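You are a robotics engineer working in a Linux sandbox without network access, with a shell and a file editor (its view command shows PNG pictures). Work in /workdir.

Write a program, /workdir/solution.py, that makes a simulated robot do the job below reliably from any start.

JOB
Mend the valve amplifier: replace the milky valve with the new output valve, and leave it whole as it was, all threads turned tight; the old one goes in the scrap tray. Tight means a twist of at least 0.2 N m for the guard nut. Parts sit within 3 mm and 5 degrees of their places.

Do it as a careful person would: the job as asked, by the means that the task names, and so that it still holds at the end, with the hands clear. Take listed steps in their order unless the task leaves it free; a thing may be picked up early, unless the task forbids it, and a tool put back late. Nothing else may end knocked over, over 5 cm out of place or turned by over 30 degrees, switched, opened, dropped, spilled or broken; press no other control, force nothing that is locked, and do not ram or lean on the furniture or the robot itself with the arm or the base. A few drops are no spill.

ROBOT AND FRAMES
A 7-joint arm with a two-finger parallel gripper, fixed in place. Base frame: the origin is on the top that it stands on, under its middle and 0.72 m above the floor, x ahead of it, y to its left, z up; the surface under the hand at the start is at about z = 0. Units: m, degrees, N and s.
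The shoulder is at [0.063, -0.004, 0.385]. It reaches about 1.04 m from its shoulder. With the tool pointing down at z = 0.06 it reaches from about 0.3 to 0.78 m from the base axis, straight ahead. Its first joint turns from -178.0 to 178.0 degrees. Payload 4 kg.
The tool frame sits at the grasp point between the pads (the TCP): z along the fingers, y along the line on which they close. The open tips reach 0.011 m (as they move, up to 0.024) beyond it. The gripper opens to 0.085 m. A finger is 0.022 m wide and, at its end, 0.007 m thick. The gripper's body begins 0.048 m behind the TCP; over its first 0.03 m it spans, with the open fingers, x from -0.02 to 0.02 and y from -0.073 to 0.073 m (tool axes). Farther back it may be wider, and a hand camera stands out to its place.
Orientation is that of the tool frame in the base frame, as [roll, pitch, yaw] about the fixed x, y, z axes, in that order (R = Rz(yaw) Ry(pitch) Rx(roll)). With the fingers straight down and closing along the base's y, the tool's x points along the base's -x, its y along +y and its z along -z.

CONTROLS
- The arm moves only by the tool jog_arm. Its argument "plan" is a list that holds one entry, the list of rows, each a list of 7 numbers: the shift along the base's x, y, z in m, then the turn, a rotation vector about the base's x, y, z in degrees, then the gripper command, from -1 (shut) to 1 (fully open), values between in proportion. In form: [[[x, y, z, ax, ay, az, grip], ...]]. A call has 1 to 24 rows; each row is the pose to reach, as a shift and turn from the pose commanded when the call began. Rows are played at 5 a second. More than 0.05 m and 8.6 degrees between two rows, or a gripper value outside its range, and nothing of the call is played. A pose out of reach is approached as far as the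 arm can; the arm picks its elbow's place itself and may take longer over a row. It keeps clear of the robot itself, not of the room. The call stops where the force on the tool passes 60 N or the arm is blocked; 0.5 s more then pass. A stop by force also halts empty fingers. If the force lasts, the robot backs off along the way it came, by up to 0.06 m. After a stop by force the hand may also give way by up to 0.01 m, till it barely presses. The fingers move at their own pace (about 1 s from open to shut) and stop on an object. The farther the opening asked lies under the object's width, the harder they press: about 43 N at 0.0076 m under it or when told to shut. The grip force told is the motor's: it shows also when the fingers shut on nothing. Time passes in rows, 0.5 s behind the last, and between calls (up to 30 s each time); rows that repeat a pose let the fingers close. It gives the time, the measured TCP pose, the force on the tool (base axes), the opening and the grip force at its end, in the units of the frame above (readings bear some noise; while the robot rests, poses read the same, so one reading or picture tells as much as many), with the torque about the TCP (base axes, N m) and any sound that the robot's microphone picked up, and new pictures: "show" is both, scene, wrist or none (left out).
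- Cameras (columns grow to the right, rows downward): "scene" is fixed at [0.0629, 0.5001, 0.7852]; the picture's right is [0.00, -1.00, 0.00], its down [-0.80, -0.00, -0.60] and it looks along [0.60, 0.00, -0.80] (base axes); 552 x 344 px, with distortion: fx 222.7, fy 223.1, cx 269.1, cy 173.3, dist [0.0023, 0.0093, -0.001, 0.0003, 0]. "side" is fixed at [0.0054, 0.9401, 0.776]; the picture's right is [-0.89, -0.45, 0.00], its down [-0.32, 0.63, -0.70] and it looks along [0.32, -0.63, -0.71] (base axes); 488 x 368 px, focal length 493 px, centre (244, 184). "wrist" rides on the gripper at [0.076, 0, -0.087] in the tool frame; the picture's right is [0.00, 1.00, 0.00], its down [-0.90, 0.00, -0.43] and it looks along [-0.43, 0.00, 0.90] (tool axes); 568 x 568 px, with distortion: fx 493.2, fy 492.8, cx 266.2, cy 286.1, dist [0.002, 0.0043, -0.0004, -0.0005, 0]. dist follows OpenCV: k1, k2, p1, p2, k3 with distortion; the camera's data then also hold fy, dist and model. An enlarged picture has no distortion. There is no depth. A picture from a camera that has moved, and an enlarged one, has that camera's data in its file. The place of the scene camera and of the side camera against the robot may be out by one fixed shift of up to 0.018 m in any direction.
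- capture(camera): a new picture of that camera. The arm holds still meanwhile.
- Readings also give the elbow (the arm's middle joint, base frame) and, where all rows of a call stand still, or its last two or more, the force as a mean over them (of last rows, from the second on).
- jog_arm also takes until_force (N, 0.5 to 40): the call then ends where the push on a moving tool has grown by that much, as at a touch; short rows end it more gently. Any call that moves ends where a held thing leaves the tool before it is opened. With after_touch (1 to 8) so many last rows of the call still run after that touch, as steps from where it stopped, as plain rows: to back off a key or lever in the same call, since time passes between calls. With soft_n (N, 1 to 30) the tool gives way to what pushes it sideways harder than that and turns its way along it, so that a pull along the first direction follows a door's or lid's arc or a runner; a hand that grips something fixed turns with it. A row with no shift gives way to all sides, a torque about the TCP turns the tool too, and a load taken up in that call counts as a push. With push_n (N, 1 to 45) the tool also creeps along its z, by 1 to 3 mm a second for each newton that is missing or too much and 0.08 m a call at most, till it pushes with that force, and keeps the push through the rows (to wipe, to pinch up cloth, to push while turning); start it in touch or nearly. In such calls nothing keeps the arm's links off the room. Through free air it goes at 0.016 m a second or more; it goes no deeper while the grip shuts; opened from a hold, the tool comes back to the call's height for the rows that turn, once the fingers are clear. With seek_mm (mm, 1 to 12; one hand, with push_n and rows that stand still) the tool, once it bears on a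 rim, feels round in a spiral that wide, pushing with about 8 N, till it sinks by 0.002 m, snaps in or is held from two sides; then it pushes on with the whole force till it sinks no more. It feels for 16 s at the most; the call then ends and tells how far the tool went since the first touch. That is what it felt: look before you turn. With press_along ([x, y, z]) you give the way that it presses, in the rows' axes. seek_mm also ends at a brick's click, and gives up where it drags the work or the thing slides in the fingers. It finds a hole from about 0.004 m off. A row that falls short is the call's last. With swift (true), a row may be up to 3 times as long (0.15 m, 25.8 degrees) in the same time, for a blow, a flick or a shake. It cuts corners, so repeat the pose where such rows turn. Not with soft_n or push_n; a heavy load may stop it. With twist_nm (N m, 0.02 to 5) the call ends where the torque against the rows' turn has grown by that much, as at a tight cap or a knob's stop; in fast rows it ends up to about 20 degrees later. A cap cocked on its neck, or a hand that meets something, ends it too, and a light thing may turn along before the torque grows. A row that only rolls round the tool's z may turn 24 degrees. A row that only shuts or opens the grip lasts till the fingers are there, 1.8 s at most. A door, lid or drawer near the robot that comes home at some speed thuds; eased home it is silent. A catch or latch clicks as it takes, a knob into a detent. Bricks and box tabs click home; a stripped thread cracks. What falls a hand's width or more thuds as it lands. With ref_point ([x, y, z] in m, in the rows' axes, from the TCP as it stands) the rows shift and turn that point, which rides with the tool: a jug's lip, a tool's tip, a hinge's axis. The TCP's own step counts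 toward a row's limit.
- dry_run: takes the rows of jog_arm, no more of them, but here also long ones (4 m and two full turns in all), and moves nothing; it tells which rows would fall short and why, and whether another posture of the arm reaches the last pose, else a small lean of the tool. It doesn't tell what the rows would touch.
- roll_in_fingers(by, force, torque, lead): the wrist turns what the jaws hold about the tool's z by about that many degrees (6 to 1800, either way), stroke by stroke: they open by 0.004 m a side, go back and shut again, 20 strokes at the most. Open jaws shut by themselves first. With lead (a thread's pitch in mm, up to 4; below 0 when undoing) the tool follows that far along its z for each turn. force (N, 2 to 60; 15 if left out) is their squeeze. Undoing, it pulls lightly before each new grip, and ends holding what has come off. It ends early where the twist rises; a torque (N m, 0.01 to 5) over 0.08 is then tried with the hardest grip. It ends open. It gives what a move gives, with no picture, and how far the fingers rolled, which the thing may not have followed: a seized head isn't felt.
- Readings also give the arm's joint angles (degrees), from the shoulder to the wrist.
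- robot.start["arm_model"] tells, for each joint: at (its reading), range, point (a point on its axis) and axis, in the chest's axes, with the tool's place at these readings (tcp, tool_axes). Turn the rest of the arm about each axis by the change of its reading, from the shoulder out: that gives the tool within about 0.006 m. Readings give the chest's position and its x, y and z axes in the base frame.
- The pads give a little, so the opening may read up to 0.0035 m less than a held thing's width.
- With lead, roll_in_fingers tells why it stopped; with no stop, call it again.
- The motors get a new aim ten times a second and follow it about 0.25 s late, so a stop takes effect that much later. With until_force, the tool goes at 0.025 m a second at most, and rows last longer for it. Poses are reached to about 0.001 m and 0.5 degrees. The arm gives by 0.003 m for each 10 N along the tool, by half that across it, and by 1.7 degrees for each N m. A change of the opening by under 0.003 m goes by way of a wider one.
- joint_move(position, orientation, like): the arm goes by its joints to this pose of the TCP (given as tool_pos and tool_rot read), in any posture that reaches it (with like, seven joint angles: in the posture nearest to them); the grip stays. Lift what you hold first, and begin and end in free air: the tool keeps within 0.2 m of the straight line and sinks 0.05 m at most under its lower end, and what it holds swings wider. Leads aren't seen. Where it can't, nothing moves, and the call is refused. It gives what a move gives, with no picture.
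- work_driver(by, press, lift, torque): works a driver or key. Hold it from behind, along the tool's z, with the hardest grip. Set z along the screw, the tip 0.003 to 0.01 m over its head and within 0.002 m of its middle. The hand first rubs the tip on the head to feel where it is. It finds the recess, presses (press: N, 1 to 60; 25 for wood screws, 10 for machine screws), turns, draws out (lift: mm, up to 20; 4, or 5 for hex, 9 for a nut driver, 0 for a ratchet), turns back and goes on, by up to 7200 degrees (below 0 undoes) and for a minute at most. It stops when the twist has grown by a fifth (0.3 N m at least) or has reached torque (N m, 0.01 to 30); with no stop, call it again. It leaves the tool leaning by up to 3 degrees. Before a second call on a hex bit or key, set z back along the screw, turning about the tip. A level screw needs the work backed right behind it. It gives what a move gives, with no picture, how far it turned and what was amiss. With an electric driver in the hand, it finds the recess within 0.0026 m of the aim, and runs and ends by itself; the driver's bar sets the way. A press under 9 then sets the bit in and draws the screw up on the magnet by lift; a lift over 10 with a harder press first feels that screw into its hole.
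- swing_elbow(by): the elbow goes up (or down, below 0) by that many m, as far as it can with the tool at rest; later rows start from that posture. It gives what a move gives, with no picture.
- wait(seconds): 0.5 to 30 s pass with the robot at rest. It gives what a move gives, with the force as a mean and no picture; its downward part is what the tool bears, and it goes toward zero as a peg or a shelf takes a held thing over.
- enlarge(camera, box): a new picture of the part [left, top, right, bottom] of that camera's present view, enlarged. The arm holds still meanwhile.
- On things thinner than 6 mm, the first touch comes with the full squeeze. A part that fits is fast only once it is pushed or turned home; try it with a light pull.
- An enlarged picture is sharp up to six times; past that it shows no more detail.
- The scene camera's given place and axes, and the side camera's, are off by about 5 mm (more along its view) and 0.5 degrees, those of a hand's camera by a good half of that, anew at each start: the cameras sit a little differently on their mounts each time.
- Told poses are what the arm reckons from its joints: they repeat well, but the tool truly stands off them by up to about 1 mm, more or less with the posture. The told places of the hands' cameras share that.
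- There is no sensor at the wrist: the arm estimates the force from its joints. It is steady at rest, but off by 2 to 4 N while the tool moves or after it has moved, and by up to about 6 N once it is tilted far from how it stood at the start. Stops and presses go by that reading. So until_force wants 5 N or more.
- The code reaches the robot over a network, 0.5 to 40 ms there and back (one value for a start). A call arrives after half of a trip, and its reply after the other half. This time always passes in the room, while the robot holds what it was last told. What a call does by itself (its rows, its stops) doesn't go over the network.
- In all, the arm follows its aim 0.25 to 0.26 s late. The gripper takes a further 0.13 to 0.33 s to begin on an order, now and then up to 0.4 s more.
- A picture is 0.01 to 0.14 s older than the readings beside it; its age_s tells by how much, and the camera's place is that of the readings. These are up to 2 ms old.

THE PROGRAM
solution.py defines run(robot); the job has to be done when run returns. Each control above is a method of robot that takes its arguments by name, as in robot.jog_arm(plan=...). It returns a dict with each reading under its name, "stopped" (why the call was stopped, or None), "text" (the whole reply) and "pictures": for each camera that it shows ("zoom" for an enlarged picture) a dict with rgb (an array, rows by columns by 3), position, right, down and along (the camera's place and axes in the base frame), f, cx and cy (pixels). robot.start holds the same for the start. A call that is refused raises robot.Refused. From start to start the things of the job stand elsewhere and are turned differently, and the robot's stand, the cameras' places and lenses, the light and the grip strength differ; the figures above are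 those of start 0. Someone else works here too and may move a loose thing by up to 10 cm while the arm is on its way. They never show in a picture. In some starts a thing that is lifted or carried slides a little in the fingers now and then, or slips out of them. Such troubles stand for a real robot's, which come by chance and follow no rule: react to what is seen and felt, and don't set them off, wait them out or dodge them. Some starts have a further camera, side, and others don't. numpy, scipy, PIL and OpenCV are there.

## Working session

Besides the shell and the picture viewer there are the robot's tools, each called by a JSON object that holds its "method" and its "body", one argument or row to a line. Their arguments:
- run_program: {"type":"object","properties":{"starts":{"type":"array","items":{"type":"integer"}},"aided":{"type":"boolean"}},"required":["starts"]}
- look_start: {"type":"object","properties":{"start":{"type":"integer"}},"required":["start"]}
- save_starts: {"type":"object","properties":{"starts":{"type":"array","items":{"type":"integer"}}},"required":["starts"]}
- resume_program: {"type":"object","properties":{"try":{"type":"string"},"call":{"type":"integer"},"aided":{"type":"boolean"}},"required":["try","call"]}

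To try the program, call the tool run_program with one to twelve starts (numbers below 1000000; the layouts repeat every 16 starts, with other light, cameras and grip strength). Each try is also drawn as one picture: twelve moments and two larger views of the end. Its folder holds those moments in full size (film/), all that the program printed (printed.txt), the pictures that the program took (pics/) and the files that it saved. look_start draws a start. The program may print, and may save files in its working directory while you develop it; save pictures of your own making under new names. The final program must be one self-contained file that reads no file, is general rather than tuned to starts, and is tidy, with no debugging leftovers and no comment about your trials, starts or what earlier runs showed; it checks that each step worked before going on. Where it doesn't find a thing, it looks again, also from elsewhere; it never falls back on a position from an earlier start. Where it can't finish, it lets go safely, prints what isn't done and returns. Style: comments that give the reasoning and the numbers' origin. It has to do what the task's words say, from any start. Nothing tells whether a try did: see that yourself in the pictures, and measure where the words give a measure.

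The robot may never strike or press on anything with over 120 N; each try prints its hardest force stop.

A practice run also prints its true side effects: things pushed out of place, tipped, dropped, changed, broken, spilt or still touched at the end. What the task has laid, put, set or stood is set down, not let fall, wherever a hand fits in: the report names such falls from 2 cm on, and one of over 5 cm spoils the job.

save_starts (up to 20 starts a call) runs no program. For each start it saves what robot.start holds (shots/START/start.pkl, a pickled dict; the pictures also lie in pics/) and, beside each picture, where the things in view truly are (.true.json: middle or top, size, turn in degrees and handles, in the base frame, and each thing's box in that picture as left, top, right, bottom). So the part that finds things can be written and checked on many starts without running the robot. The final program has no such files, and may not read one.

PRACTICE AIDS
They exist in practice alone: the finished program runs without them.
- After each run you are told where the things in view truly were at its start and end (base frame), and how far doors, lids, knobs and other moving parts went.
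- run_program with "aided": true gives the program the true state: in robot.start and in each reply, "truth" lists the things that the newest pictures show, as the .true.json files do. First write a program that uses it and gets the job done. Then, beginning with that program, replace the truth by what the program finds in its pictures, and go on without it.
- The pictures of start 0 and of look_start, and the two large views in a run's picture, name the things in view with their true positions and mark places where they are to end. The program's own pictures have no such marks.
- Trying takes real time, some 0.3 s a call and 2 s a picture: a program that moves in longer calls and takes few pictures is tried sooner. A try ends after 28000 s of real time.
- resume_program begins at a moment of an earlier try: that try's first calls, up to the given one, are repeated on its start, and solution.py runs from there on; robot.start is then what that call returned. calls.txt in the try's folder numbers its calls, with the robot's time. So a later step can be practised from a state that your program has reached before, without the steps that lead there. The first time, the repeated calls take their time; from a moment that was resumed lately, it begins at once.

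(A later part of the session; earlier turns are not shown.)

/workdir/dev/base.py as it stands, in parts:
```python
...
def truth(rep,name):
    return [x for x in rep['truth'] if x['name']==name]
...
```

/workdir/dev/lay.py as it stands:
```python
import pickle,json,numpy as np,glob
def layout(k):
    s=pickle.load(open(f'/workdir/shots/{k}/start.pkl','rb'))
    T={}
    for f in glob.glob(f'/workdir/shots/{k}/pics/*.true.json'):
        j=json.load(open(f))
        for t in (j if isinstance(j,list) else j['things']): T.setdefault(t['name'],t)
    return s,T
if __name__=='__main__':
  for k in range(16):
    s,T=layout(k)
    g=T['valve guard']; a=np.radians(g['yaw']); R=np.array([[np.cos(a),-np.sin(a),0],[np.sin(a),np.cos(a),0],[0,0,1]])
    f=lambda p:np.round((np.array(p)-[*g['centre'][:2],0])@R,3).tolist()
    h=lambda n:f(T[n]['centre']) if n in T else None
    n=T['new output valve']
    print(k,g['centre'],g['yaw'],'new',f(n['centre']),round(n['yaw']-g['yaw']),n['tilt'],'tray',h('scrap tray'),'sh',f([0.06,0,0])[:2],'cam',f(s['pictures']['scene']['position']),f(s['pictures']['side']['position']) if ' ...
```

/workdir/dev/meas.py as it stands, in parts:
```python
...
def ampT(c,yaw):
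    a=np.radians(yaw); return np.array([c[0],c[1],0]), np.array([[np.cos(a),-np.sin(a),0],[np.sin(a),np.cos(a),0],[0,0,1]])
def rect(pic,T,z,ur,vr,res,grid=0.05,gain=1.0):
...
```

View /tmp/m.png

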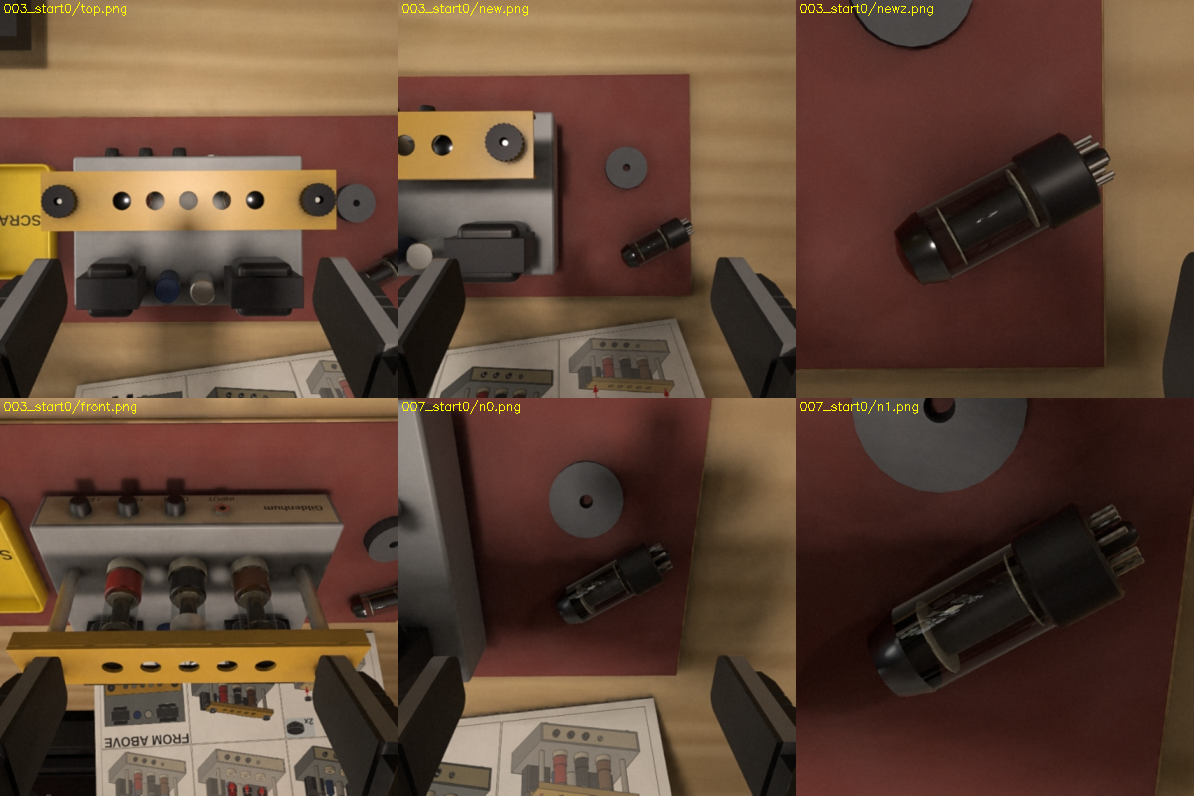

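View /tmp/m2.png

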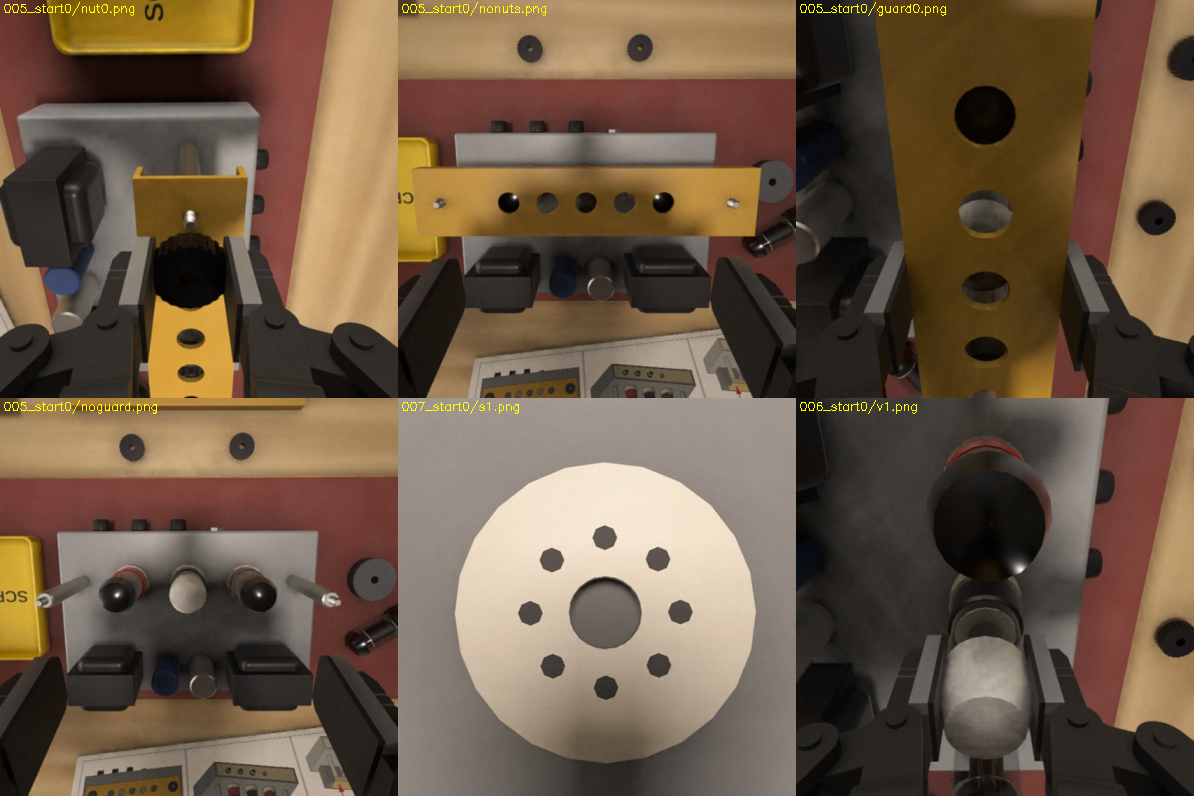

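```bash
mkdir -p /workdir/src; cd /workdir; cat > src/p1_geom.py <<'E'
"""Mends the valve amplifier: nuts and guard off, valves swapped, guard and nuts back on.

Lengths are in metres and angles in degrees.  A pose is a 4 x 4 matrix.  The amplifier's frame
has its origin on the table under the middle of the guard, x along the guard toward the scrap
tray, y toward the transformers and z up.  Sizes of things are measured from pictures.
"""
import itertools

import cv2
import numpy as np
from scipy.ndimage import gaussian_filter1d
from scipy.spatial.transform import Rotation

X, Y, Z = np.eye(3)

# The amplifier and what stands by it, in its own frame.
BOARD_TOP = 0.009
CHASSIS_TOP = 0.065
GUARD_TOP = 0.166
GUARD_HALF = np.array([0.124, 0.025])
GUARD_DEPTH = 0.015
VENTS_X = 0.028 * np.arange(-2, 3)
VENT_RADIUS = 0.0076
STUDS_X = (0.105, -0.105)
STUD_TOP = 0.174
SOCKETS_X = (0.0, 0.056, -0.056)
TRAY_AT = np.array([0.222, 0.025])
TRAY_HALF = np.array([0.05, 0.065])
TRAY_FLOOR = 0.013
TRAY_RIM = 0.037
STAND_AT = np.array([-0.215, 0.0])

# A nut's frame lies in the middle of its top face.
NUT_RADIUS = 0.013
NUT_HEIGHT = 0.013
NUT_PITCH = 0.001

# A valve's frame lies at the tip of its spigot, with z toward the dome.
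VALVE_LENGTH = 0.089
BASE_SPAN = (0.014, 0.037)
BASE_RADIUS = 0.016
GLASS_RADIUS = 0.0148
GLASS_MIDDLE = 0.057
VALVE_SEAT = 0.066

# The gripper.
FULL_OPENING = 0.0852
SHUT = 0.0


class Failure(Exception):
    """A step cannot be finished."""


class Lost(Exception):
    """A thing has slipped out of the fingers, or was not caught by them."""


# ---------------------------------------------------------------- geometry

def unit(v):
    return np.asarray(v, float) / np.linalg.norm(v)


def level(angle):
    """The level direction at this azimuth."""
    return np.array([np.cos(np.radians(angle)), np.sin(np.radians(angle)), 0.0])


def azimuth(v):
    return np.degrees(np.arctan2(v[1], v[0]))


def pose(shift=(0, 0, 0), turn=(0, 0, 0)):
    """The pose with this shift and this rotation vector."""
    T = np.eye(4)
    T[:3, :3] = cv2.Rodrigues(np.radians(np.asarray(turn, float)))[0]
    T[:3, 3] = shift
    return T


def frame(origin, z, x):
    """The pose with this z axis, and with its x axis as near to x as can be."""
    z = unit(z)
    x = unit(x - z * np.dot(x, z))
    T = np.eye(4)
    T[:3] = np.column_stack([x, np.cross(z, x), z, origin])
    return T


def inverse(T):
    return np.linalg.inv(T)


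def place(T, points):
    return np.asarray(points, float) @ T[:3, :3].T + T[:3, 3]


def shifted(T, shift):
    return pose(shift) @ T


def turned(T, turn):
    """T turned about its own origin by a rotation vector in the outer axes."""
    return pose(T[:3, 3], turn) @ pose(-T[:3, 3]) @ T


def gap(start, end):
    """The shift and the rotation vector that lead from one pose to another."""
    turn = Rotation.from_matrix(end[:3, :3] @ start[:3, :3].T).as_rotvec(degrees=True)
    return end[:3, 3] - start[:3, 3], turn


def span(low, high, step):
    return np.linspace(low, high, max(2, int(np.ceil(abs(high - low) / step)) + 1))


def box_skin(xs, ys, zs, step):
    """Points on the faces of a box."""
    grid = np.stack(np.meshgrid(*[span(*r, step) for r in (xs, ys, zs)], indexing="ij"), -1)
    outer = np.ones(grid.shape[:3], bool)
    outer[1:-1, 1:-1, 1:-1] = False
    return grid[outer]


def ring(count):
    a = np.arange(count) * 2 * np.pi / count
    return np.column_stack([np.cos(a), np.sin(a), 0 * a])


def tube_skin(radius, zs, step):
    """Points on the wall of a cylinder about the z axis."""
    around = radius * ring(max(6, int(2 * np.pi * radius / step)))
    return np.vstack([around + z * Z for z in span(*zs, step)])


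E
cat > src/p2_kin.py <<'E'
# ---------------------------------------------------------------- the arm's joints

class Chain:
    """Forward and inverse kinematics from the arm model that the robot tells."""

    def __init__(self, start):
        model = start["arm_model"]
        axes = np.array(start["chest axes"])
        chest = frame(start["chest position"], axes[2], axes[0])
        self.at = np.array(model["at"])
        self.limits = np.array(model["range"])
        self.points = place(chest, model["point"])
        self.axes = np.array(model["axis"]) @ chest[:3, :3].T
        tool_axes = np.array(model["tool_axes"])
        self.tool = chest @ frame(model["tcp"], tool_axes[2], tool_axes[0])
        self.wrist_in_tool = place(inverse(self.tool), self.points[5])

    def forward(self, q):
        """The tool's pose, and a point on each joint's axis with that axis."""
        T, points, axes = np.eye(4), [], []
        for point, axis, angle in zip(self.points, self.axes, q - self.at):
            points.append(place(T, point))
            axes.append(T[:3, :3] @ axis)
            step = pose(turn=axis * angle)
            step[:3, 3] = point - step[:3, :3] @ point
            T = T @ step
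        return T @ self.tool, np.array(points), np.array(axes)

    def postures(self, tool, swing):
        """Elbow-up joint angles for this tool pose, with the third joint at `swing`."""
        wrist = place(tool, self.wrist_in_tool)
        q = np.array([azimuth(wrist - self.points[0]), 30, swing, 90, 0, 0, 0.0])
        for _ in range(25):  # joints 1, 2 and 4 place the wrist ...
            now, points, axes = self.forward(q)
            miss = wrist - points[5]
            if np.linalg.norm(miss) < 1e-4:
                break
            jacobian = np.cross(axes, points[5] - points)[[0, 1, 3]].T
            step = np.degrees(np.linalg.lstsq(jacobian, miss, rcond=1e-3)[0])
            q[[0, 1, 3]] += step / max(1, np.abs(step).max() / 25)
        else:
            return []
        # ... and the last three, whose axes meet there, turn the tool.
        basis = frame(wrist, axes[4], np.cross(axes[5], axes[4]))[:3, :3]
        M = basis.T @ tool[:3, :3] @ now[:3, :3].T @ basis
        found = []
        for side in (1, -1):
            q[4] = azimuth(side * M[:, 2])
            q[5] = side * np.degrees(np.arccos(np.clip(M[2, 2], -1, 1)))
            q[6] = azimuth(side * M[2] * [-1, 1, 0]) * np.sign(axes[4] @ axes[6])
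            if self.slack(q) > 0:
                found.append(q.copy())
        return found

    def slack(self, q):
        """How far the joints stand inside their ranges, less 6 degrees kept for small moves."""
        return min((q - self.limits[:, 0]).min(), (self.limits[:, 1] - q).min()) - 6

    def strain(self, q):
        """Low for a posture with the elbow up and no joint near its end or stretched out."""
        return (abs(q[2]) + 0.3 * abs(q[4]) + 4 * max(0, 20 - self.slack(q))
                + 4 * max(0, 35 - q[3]) + 2 * max(0, 25 - abs(q[5])))

    def solve(self, tool):
        """The easiest posture for a tool pose, or None.  The same pose gives the same posture,
        so that the small error of the told pose, which goes with the posture, repeats too."""
        found = []
        for swing in (0, 25, -25, 50, -50):
            if found and min(map(self.strain, found)) < abs(swing):
                break
            found += self.postures(tool, swing)
        return min(found, key=self.strain, default=None)


# ---------------------------------------------------------------- what is in the way

def fingertip(opening):
    """How far the tips reach beyond the TCP: they move on an arc as the fingers shut."""
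    return np.interp(opening, [0.035, 0.06, FULL_OPENING], [0.024, 0.020, 0.011])


def hand_skin(opening):
    """Points on the gripper, its cameras and the wrist, in the tool frame."""
    tip, pad = fingertip(opening), opening / 2
    knee, knuckle = np.array([0, pad + 0.032, tip - 0.046]), np.array([0, 0.071, -0.08])
    finger = np.vstack([
        box_skin((-0.011, 0.011), (pad, pad + 0.0075), (tip - 0.037, tip), 0.004),
        box_skin((-0.008, 0.008), (pad + 0.014, pad + 0.0145), (tip - 0.042, tip - 0.007), 0.005),
        box_skin((-0.0195, 0.0195), (pad, pad + 0.014), (-0.06, tip - 0.04), 0.008),
        *[knee + (knuckle - knee) * t + x * X
          for t in span(0, 1, 0.1) for x in (-0.014, -0.005, 0.005, 0.014)],
        box_skin((-0.014, 0.014), (0.05, 0.071), (-0.1, -0.08), 0.01)])
    return np.vstack([
        finger, finger * [1, -1, 1],
        box_skin((-0.02, 0.02), (-0.03, 0.03), (-0.06, -0.048), 0.008),
        tube_skin(0.043, (-0.125, -0.068), 0.012),
        tube_skin(0.05, (-0.36, -0.135), 0.02),
        box_skin((0.04, 0.098), (-0.022, 0.022), (-0.12, -0.07), 0.01),
        box_skin((0.04, 0.088), (-0.05, 0.05), (-0.2, -0.135), 0.015)])


NUT_SKIN = tube_skin(NUT_RADIUS, (-NUT_HEIGHT, 0), 0.006)
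GUARD_SKIN = box_skin((-GUARD_HALF[0], GUARD_HALF[0]), (-GUARD_HALF[1], GUARD_HALF[1]),
                      (-GUARD_DEPTH, 0), 0.01)
VALVE_SKIN = np.vstack([tube_skin(0.01, (0, BASE_SPAN[0]), 0.006),
                        tube_skin(BASE_RADIUS, (BASE_SPAN[0], VALVE_LENGTH), 0.006)])


class Solid:
    """A box, or with a radius an upright cylinder, given in the frame T."""

    def __init__(self, T, xs, ys, zs, radius=0.0):
        limits = np.array([xs, ys, zs], float)
        self.into = inverse(T @ pose(limits.mean(1)))
        self.half = np.abs(limits[:, 1] - limits[:, 0]) / 2
        self.radius = radius

    @classmethod
    def cylinder(cls, T, x, y, radius, zs):
        return cls(T, (x, x), (y, y), zs, radius)

    def distance(self, points):
        out = np.abs(place(self.into, points)) - self.half
        beside = np.hypot(*np.maximum(out[:, :2], 0).T) + np.minimum(out[:, :2].max(1), 0)
        out = np.column_stack([beside - self.radius, out[:, 2]])
        return (np.hypot(*np.maximum(out, 0).T) + np.minimum(out.max(1), 0)).min()


def fixed_solids(amp, cameras):
    """All that stays where it is, by name."""
    base = np.eye(4)
    solids = {
        "table": Solid(base, (-2, 2), (-2, 2), (-1, 0)),
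        "robot's plate": Solid(base, (-0.09, 0.135), (-0.145, 0.215), (0, 0.1)),
        "mast": Solid.cylinder(base, -0.05, 0.155, 0.035, (0, 1.5)),
        "board": Solid(amp, (-0.29, 0.29), (-0.11, 0.16), (-1, BOARD_TOP)),
        "chassis": Solid(amp, (-0.131, 0.131), (-0.051, 0.121), (0, CHASSIS_TOP)),
        "knobs": Solid(amp, (-0.11, 0.11), (-0.068, 0), (0.015, 0.06)),
        "transformers": Solid(amp, (-0.118, 0.113), (0.056, 0.12), (0, 0.129)),
        "stand": Solid.cylinder(amp, *STAND_AT, 0.0245, (0, 0.0255)),
        "leaflet": Solid(amp @ pose((0, 0.17, 0), (-45, 0, 0)), (-0.33, 0.3), (0, 0.2), (0, 0.4)),
        "microphone": Solid(amp, (0.25, 0.37), (0.23, 0.6), (0.2, 0.42)),
        "cloths": Solid(amp, (0.4, 0.7), (0.0, 0.4), (0, 0.09))}
    for x in STUDS_X:
        solids["post", x] = Solid.cylinder(amp, x, 0, 0.0065, (0, STUD_TOP))
    for x in SOCKETS_X:
        solids["valve", x] = Solid.cylinder(amp, x, 0, BASE_RADIUS, (0, VALVE_SEAT + VALVE_LENGTH))
    for k, position in enumerate(cameras):
        solids["camera", k] = Solid(pose(position), *[(-0.06, 0.06)] * 3)
    return solids


def tray_solids(tray):
    """The floor and the four walls of a tray whose frame lies on the table under its middle."""
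    (x, y), wall, zs = TRAY_HALF, 0.005, (0, TRAY_RIM)
    return {"tray": Solid(tray, (-x, x), (-y, y), (-1, TRAY_FLOOR)),
            **{("rim x", s): Solid(tray, (s * x, s * (x + wall)), (-y, y), zs) for s in (1, -1)},
            **{("rim y", s): Solid(tray, (-x, x), (s * y, s * (y + wall)), zs) for s in (1, -1)}}


E
cat > dev/feas.py <<'E'
import sys,time; sys.path.insert(0,'/workdir/dev')
from lay import layout
exec(open('/workdir/src/p1_geom.py').read()+open('/workdir/src/p2_kin.py').read())
def clearance(solids,pts,skip=()):
    d={k:s.distance(pts) for k,s in solids.items() if k not in skip}
    k=min(d,key=d.get); return d[k],k
def vgrasp(theta,along=GLASS_MIDDLE):
    # tool in valve frame; n=+x
    s,c=np.sin(np.radians(theta)),np.cos(np.radians(theta))
    off=0.024*s+0.011*c-0.012
    return frame(along*Z-off*X+off*c/s*Z*1.0, s*X-c*Z, -s*Z-c*X)
def setup(k):
    s,T=layout(k); ch=Chain(s); g=T['valve guard']; amp=pose([*g['centre'][:2],0],[0,0,g['yaw']])
    so=fixed_solids(amp,[s['pictures']['scene']['position']]); so.update(tray_solids(amp@pose([*TRAY_AT,0])))
    n=T['new output valve']; ax=level(n['yaw']+90)
    return s,T,ch,amp,so,np.array(n['centre']),ax
if __name__=='__main__':
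  skin=hand_skin(0.04); print(len(skin))
  for k in range(16):
    s,T,ch,amp,so,c,ax=setup(k)
    q=np.array(s['joint angles']); t=time.time(); tool=ch.forward(q)[0]; q2=ch.solve(tool)
    if k<2: print(np.round(q2),np.round(gap(tool,ch.forward(q2)[0]),4),time.time()-t)
    out=f'{k:2d}'
    for th in (45,55,65,72):
        G=vgrasp(th)
        o=[]
        for az in (70,90,110):
            tool=amp@pose([0,0,VALVE_SEAT],[0,0,az])@G; q=ch.solve(tool)
            o.append('--' if q is None else '%d/%.0f'%(ch.strain(q),1000*clearance(so,place(tool,skin),[('valve',0.0)])[0]))
        best=[]
        for az in range(0,360,15):
            d=level(az); V=amp@frame([*TRAY_AT,TRAY_FLOOR+0.016]-d*0.0445,d,-Z); tool=V@G
            cl=clearance(so,place(tool,skin),['tray','board'])[0]
            if cl<0.005: continue
            q=ch.solve(tool)
            if q is not None: best.append((ch.strain(q),az,cl))
        p=[]
        for sg in (1,-1):
            d=ax*sg; V=frame(c-d*0.0445,d,-Z); tool=V@G; q=ch.solve(tool)
            cl=clearance(so,place(tool,skin),['board'])[0]
            p.append(('--' if q is None else '%d'%ch.strain(q))+'/%.0f'%(cl*1000))
        out+=f' |{th}: {o[1]} T{len(best)}:%s P'%('%d@%d'%min(best)[:2] if best else '-')+','.join(p)
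    print(out)
E
python3 dev/feas.py
```

```text
1765
[ 41.  27.   0.  77.   0.  76. 139.] [[ 0.      0.     -0.    ]
 [ 0.002  -0.0011  0.0034]] 0.0018627643585205078
 0 |45: 23/6 T0:- P--/14,19/-3 |55: 23/6 T5:45@105 P--/14,15/6 |65: 23/6 T10:27@60 P--/14,10/14 |72: 23/6 T15:31@165 P--/14,6/14
[-26.  18. -50.  81.  14.  87. 157.] [[-0.     -0.     -0.    ]
 [-0.0078  0.0028  0.001 ]] 0.005033731460571289
 1 |45: 18/6 T1:82@270 P18/-12,--/14 |55: 19/6 T6:27@105 P12/-0,--/14 |65: 21/6 T12:25@60 P19/14,--/14 |72: 21/6 T19:29@210 P116/14,--/14
 2 |45: 21/6 T0:- P14/-1,--/13 |55: 22/6 T4:35@105 P38/1,--/13 |65: 22/6 T10:31@150 P25/13,--/13 |72: 22/6 T13:33@90 P4/13,--/13
 3 |45: 21/6 T0:- P18/14,--/14 |55: 22/6 T6:35@30 P28/14,--/14 |65: 23/6 T12:26@60 P27/14,--/14 |72: 23/6 T19:29@60 P7/14,--/14
 4 |45: 23/6 T0:- P--/3,18/13 |55: 24/6 T5:35@30 P--/6,23/13 |65: 24/6 T11:27@60 P--/8,31/13 |72: 24/6 T16:30@180 P178/9,13/13
 5 |45: 23/6 T0:- P15/-9,--/-11 |55: 24/6 T5:35@30 P12/-1,--/-11 |65: 24/6 T11:27@60 P9/-3,--/-11 |72: 24/6 T16:30@180 P6/-5,--/-11
 6 |45: 19/6 T1:86@270 P--/12,23/5 |55: 21/6 T7:28@105 P--/12,49/8 |65: 22/6 T13:25@60 P--/12,1/11 |72: 22/6 T20:23@210 P--/12,0/12
 7 |45: 23/6 T0:- P--/14,67/5 |55: 23/6 T5:45@105 P--/14,19/7 |65: 23/6 T10:27@60 P--/14,8/8 |72: 23/6 T15:31@165 P133/14,5/9
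 8 |45: 48/6 T0:- P--/13,21/9 |55: 39/6 T3:43@105 P--/13,17/13 |65: 24/6 T7:31@150 P--/13,12/13 |72: 22/6 T12:43@120 P30/13,8/13
 9 |45: 21/6 T0:- P5/5,--/13 |55: 22/6 T4:35@105 P13/13,--/13 |65: 22/6 T10:31@150 P51/13,--/13 |72: 22/6 T13:32@90 P26/13,--/13
10 |45: 19/6 T1:86@270 P18/-4,--/13 |55: 21/6 T7:28@105 P13/7,--/13 |65: 22/6 T13:25@60 P8/13,--/13 |72: 22/6 T20:23@210 P11/13,--/13
11 |45: 19/6 T0:- P--/12,--/14 |55: 20/6 T5:28@105 P--/14,--/14 |65: 21/6 T11:29@60 P--/14,--/14 |72: 21/6 T16:31@180 P--/14,--/14
12 |45: 21/6 T0:- P24/-11,--/11 |55: 22/6 T6:35@30 P19/-8,--/9 |65: 23/6 T12:26@60 P12/-3,--/8 |72: 23/6 T19:29@60 P7/1,--/7
13 |45: 48/6 T0:- P23/-9,--/14 |55: 39/6 T3:43@105 P18/9,--/14 |65: 24/6 T7:31@150 P12/12,--/14 |72: 22/6 T12:43@120 P8/12,--/14
14 |45: 51/6 T0:- P--/1,15/14 |55: 47/6 T4:28@30 P91/0,12/14 |65: 34/6 T10:27@45 P6/-3,9/14 |72: 24/6 T15:32@150 P5/-4,7/14
15 |45: 19/6 T1:79@270 P--/-24,15/-15 |55: 21/6 T7:31@105 P--/-24,12/-14 |65: 22/6 T15:25@60 P--/-19,9/-11 |72: 23/6 T23:9@210 P--/-11,6/-8
```

```bash
cd /workdir; cat > dev/feas2.py <<'E'
import sys; sys.path.insert(0,'/workdir/dev')
from feas import *
def vg(theta,along,roll,depth=0.012):
    s,c=np.sin(np.radians(theta)),np.cos(np.radians(theta))
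    off=0.024*s+0.011*abs(c)-depth
    return pose(turn=(0,0,roll))@frame(along*Z-off*X+off*c/s*Z, s*X-c*Z, -s*Z-c*X)
for k in (5,11,12,14,15,1,6):
    s,T,ch,amp,so,c,ax=setup(k)
    for sg in (1,-1):
        d=ax*sg; V=frame(c-d*0.0445,d,-Z); res=[]
        for w in (0.038,):
          skin=hand_skin(w)
          for th in (55,65,75,85,95,105,115):
            for roll in (0,10,-10,20,-20,30,-30):
                for along in (0.025,0.05,0.057,0.066,0.074):
                    for depth in (0.011,0.006):
                        tool=V@vg(th,along,roll,depth); P=place(tool,skin)
                        if so['board'].distance(P)<0.001: continue
                        cl,wh=clearance(so,P,['board','table'])
                        if cl<0.0: continue
                        q=ch.solve(tool)
                        if q is not None: res.append((round(min(cl,0.008)*1000,1),-abs(roll),-abs(along-0.057),th,roll,along,depth,round(ch.strain(q))))
        res.sort(reverse=True)
        a=[r for r in res if r[3]<=85 and 0.045<r[5]<0.07]
        print(k,sg,len(res),[(r[0],)+r[3:] for r in res[:2]],'direct',[(r[0],)+r[3:] for r in a[:2]])
E
time python3 dev/feas2.py
```

```text
5 1 66 [(8.0, 105, 0, 0.074, 0.011, 36), (8.0, 105, 0, 0.074, 0.006, 37)] direct [(8.0, 55, -10, 0.057, 0.006, 31), (8.0, 65, -10, 0.066, 0.006, 40)]
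5 -1 19 [(8.0, 115, 10, 0.025, 0.006, 43), (np.float64(4.8), 105, 10, 0.025, 0.006, 93)] direct []
11 1 86 [(8.0, 105, -10, 0.057, 0.011, 66), (8.0, 105, -10, 0.057, 0.006, 60)] direct [(8.0, 85, -10, 0.057, 0.011, 3), (8.0, 85, -10, 0.057, 0.006, 2)]
11 -1 79 [(8.0, 115, 10, 0.057, 0.006, 23), (8.0, 105, 10, 0.057, 0.011, 8)] direct [(8.0, 85, 10, 0.057, 0.011, 24), (8.0, 85, 10, 0.057, 0.006, 22)]
12 1 76 [(8.0, 95, 0, 0.025, 0.011, 1), (8.0, 95, 0, 0.025, 0.006, 1)] direct [(8.0, 85, 10, 0.066, 0.006, 2), (np.float64(7.8), 85, 10, 0.057, 0.006, 2)]
12 -1 34 [(8.0, 85, 0, 0.057, 0.011, 1), (8.0, 85, 0, 0.057, 0.006, 1)] direct [(8.0, 85, 0, 0.057, 0.011, 1), (8.0, 85, 0, 0.057, 0.006, 1)]
14 1 96 [(8.0, 115, 0, 0.057, 0.011, 10), (8.0, 115, 0, 0.057, 0.006, 10)] direct [(8.0, 85, -10, 0.057, 0.011, 21), (8.0, 85, -10, 0.057, 0.006, 23)]
14 -1 137 [(8.0, 85, 0, 0.057, 0.011, 2), (8.0, 85, 0, 0.057, 0.006, 2)] direct [(8.0, 85, 0, 0.057, 0.011, 2), (8.0, 85, 0, 0.057, 0.006, 2)]
15 1 0 [] direct []
15 -1 0 [] direct []
1 1 65 [(8.0, 65, 0, 0.057, 0.011, 19), (8.0, 65, 0, 0.057, 0.006, 15)] direct [(8.0, 65, 0, 0.057, 0.011, 19), (8.0, 65, 0, 0.057, 0.006, 15)]
1 -1 24 [(8.0, 105, -10, 0.057, 0.011, 19), (8.0, 105, -10, 0.066, 0.011, 38)] direct []
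6 1 51 [(8.0, 115, 0, 0.057, 0.011, 46), (8.0, 115, 0, 0.057, 0.006, 45)] direct []
6 -1 56 [(8.0, 75, 0, 0.057, 0.011, 1), (8.0, 75, 0, 0.057, 0.006, 1)] direct [(8.0, 75, 0, 0.057, 0.011, 1), (8.0, 75, 0, 0.057, 0.006, 1)]
real	0m44.318s
user	0m44.251s
sys	0m0.070s
```

```bash
cd /workdir; cat > /tmp/p.py <<'E'
import sys; sys.path.insert(0,'dev')
from meas import *
ims=[]
for n in ('003_start0/newz','007_start0/n1'):
    pic=pickle.load(open(f'runs/{n}.pkl','rb'))
    t=truth(pic,'new output valve')[0]; print(t, pic['position'],pic['along'],pic['f'],pic['rgb'].shape,[k for k in pic])
    T=ampT(t['centre'],t['yaw']+90)
    ims.append(rect(pic,T,0.025,(-0.06,0.06),(-0.025,0.025),0.0001,grid=0.005,gain=2.5))
cv2.imwrite('/tmp/m.png',np.vstack(ims))
E
python3 /tmp/p.py
```

```text
Traceback (most recent call last):
  File "/tmp/p.py", line 6, in <module>
    t=truth(pic,'new output valve')[0]; print(t, pic['position'],pic['along'],pic['f'],pic['rgb'].shape,[k for k in pic])
      ~~~~~^^^^^^^^^^^^^^^^^^^^^^^^
  File "/workdir/dev/base.py", line 62, in truth
    return [x for x in rep['truth'] if x['name']==name]
                       ~~~^^^^^^^^^
KeyError: 'truth'
```

View /tmp/m.png

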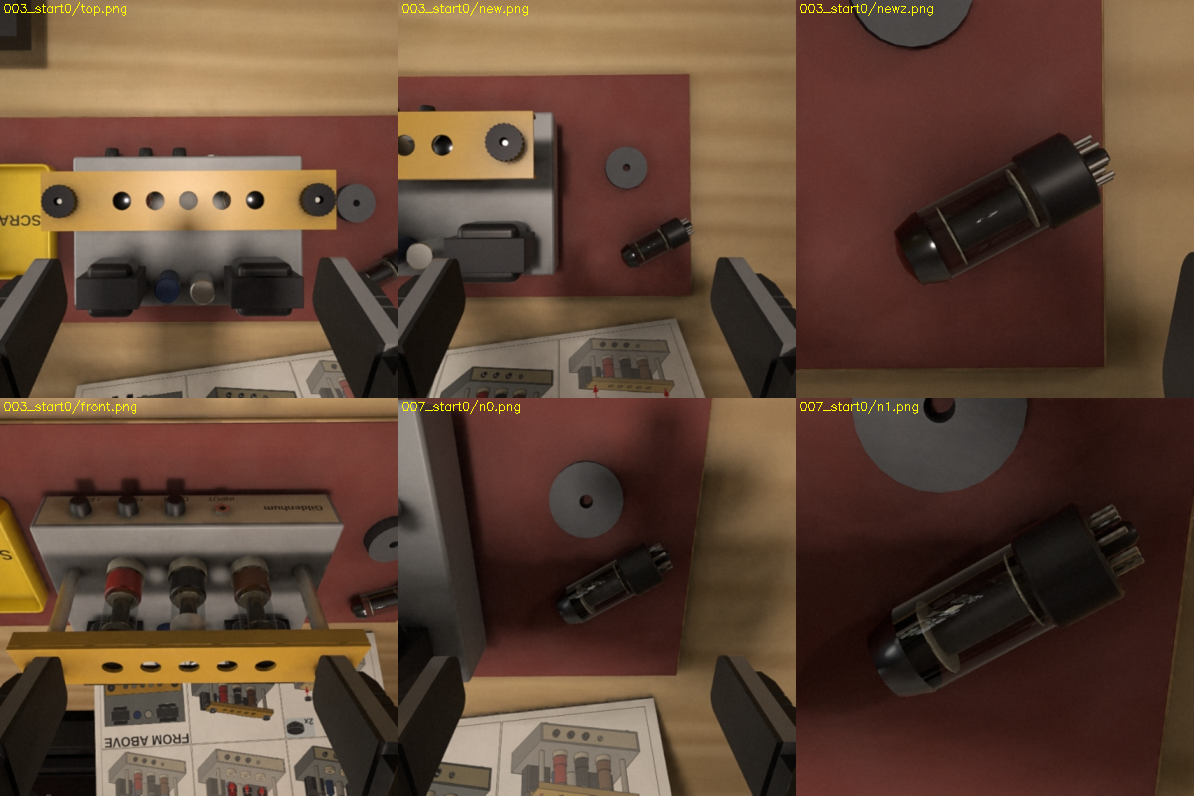

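```bash
cd /workdir; cat > /tmp/p.py <<'E'
import sys; sys.path.insert(0,'dev')
from meas import *
ims=[]
for n in ('003_start0/newz','007_start0/n1'):
    pic=pickle.load(open(f'runs/{n}.pkl','rb'))
    t=truth(pic,'new output valve')[0] if pic.get('truth') else dict(centre=[0.381,0.635,0.025],yaw=28); print(t, pic['position'],pic['along'],pic['f'],pic['rgb'].shape,[k for k in pic])
    T=ampT(t['centre'],t['yaw']+90)
    ims.append(rect(pic,T,0.025,(-0.06,0.06),(-0.025,0.025),0.0001,grid=0.005,gain=2.5))
cv2.imwrite('/tmp/m3.png',np.vstack(ims))
E
python3 /tmp/p.py
```

```text
{'centre': [0.381, 0.635, 0.025], 'yaw': 28} [0.3328 0.5532 0.4276] [ 5.1e-03 -7.0e-04 -1.0e+00] 1472.9 (568, 568, 3) ['position', 'right', 'down', 'along', 'f', 'cx', 'cy', 'age_s', 'rgb']
{'name': 'new output valve', 'centre': [0.353, 0.618, 0.025], 'size': [0.032, 0.032, 0.089], 'yaw': -145.0, 'tilt': 92, 'foot_top_z': [0.001, 0.048]} [0.2555 0.6    0.2579] [ 4.313e-01 -6.000e-04 -9.022e-01] 1166.6 (568, 568, 3) ['position', 'right', 'down', 'along', 'f', 'cx', 'cy', 'age_s', 'rgb', 'tool_pos', 'tool_R', 'truth']
```

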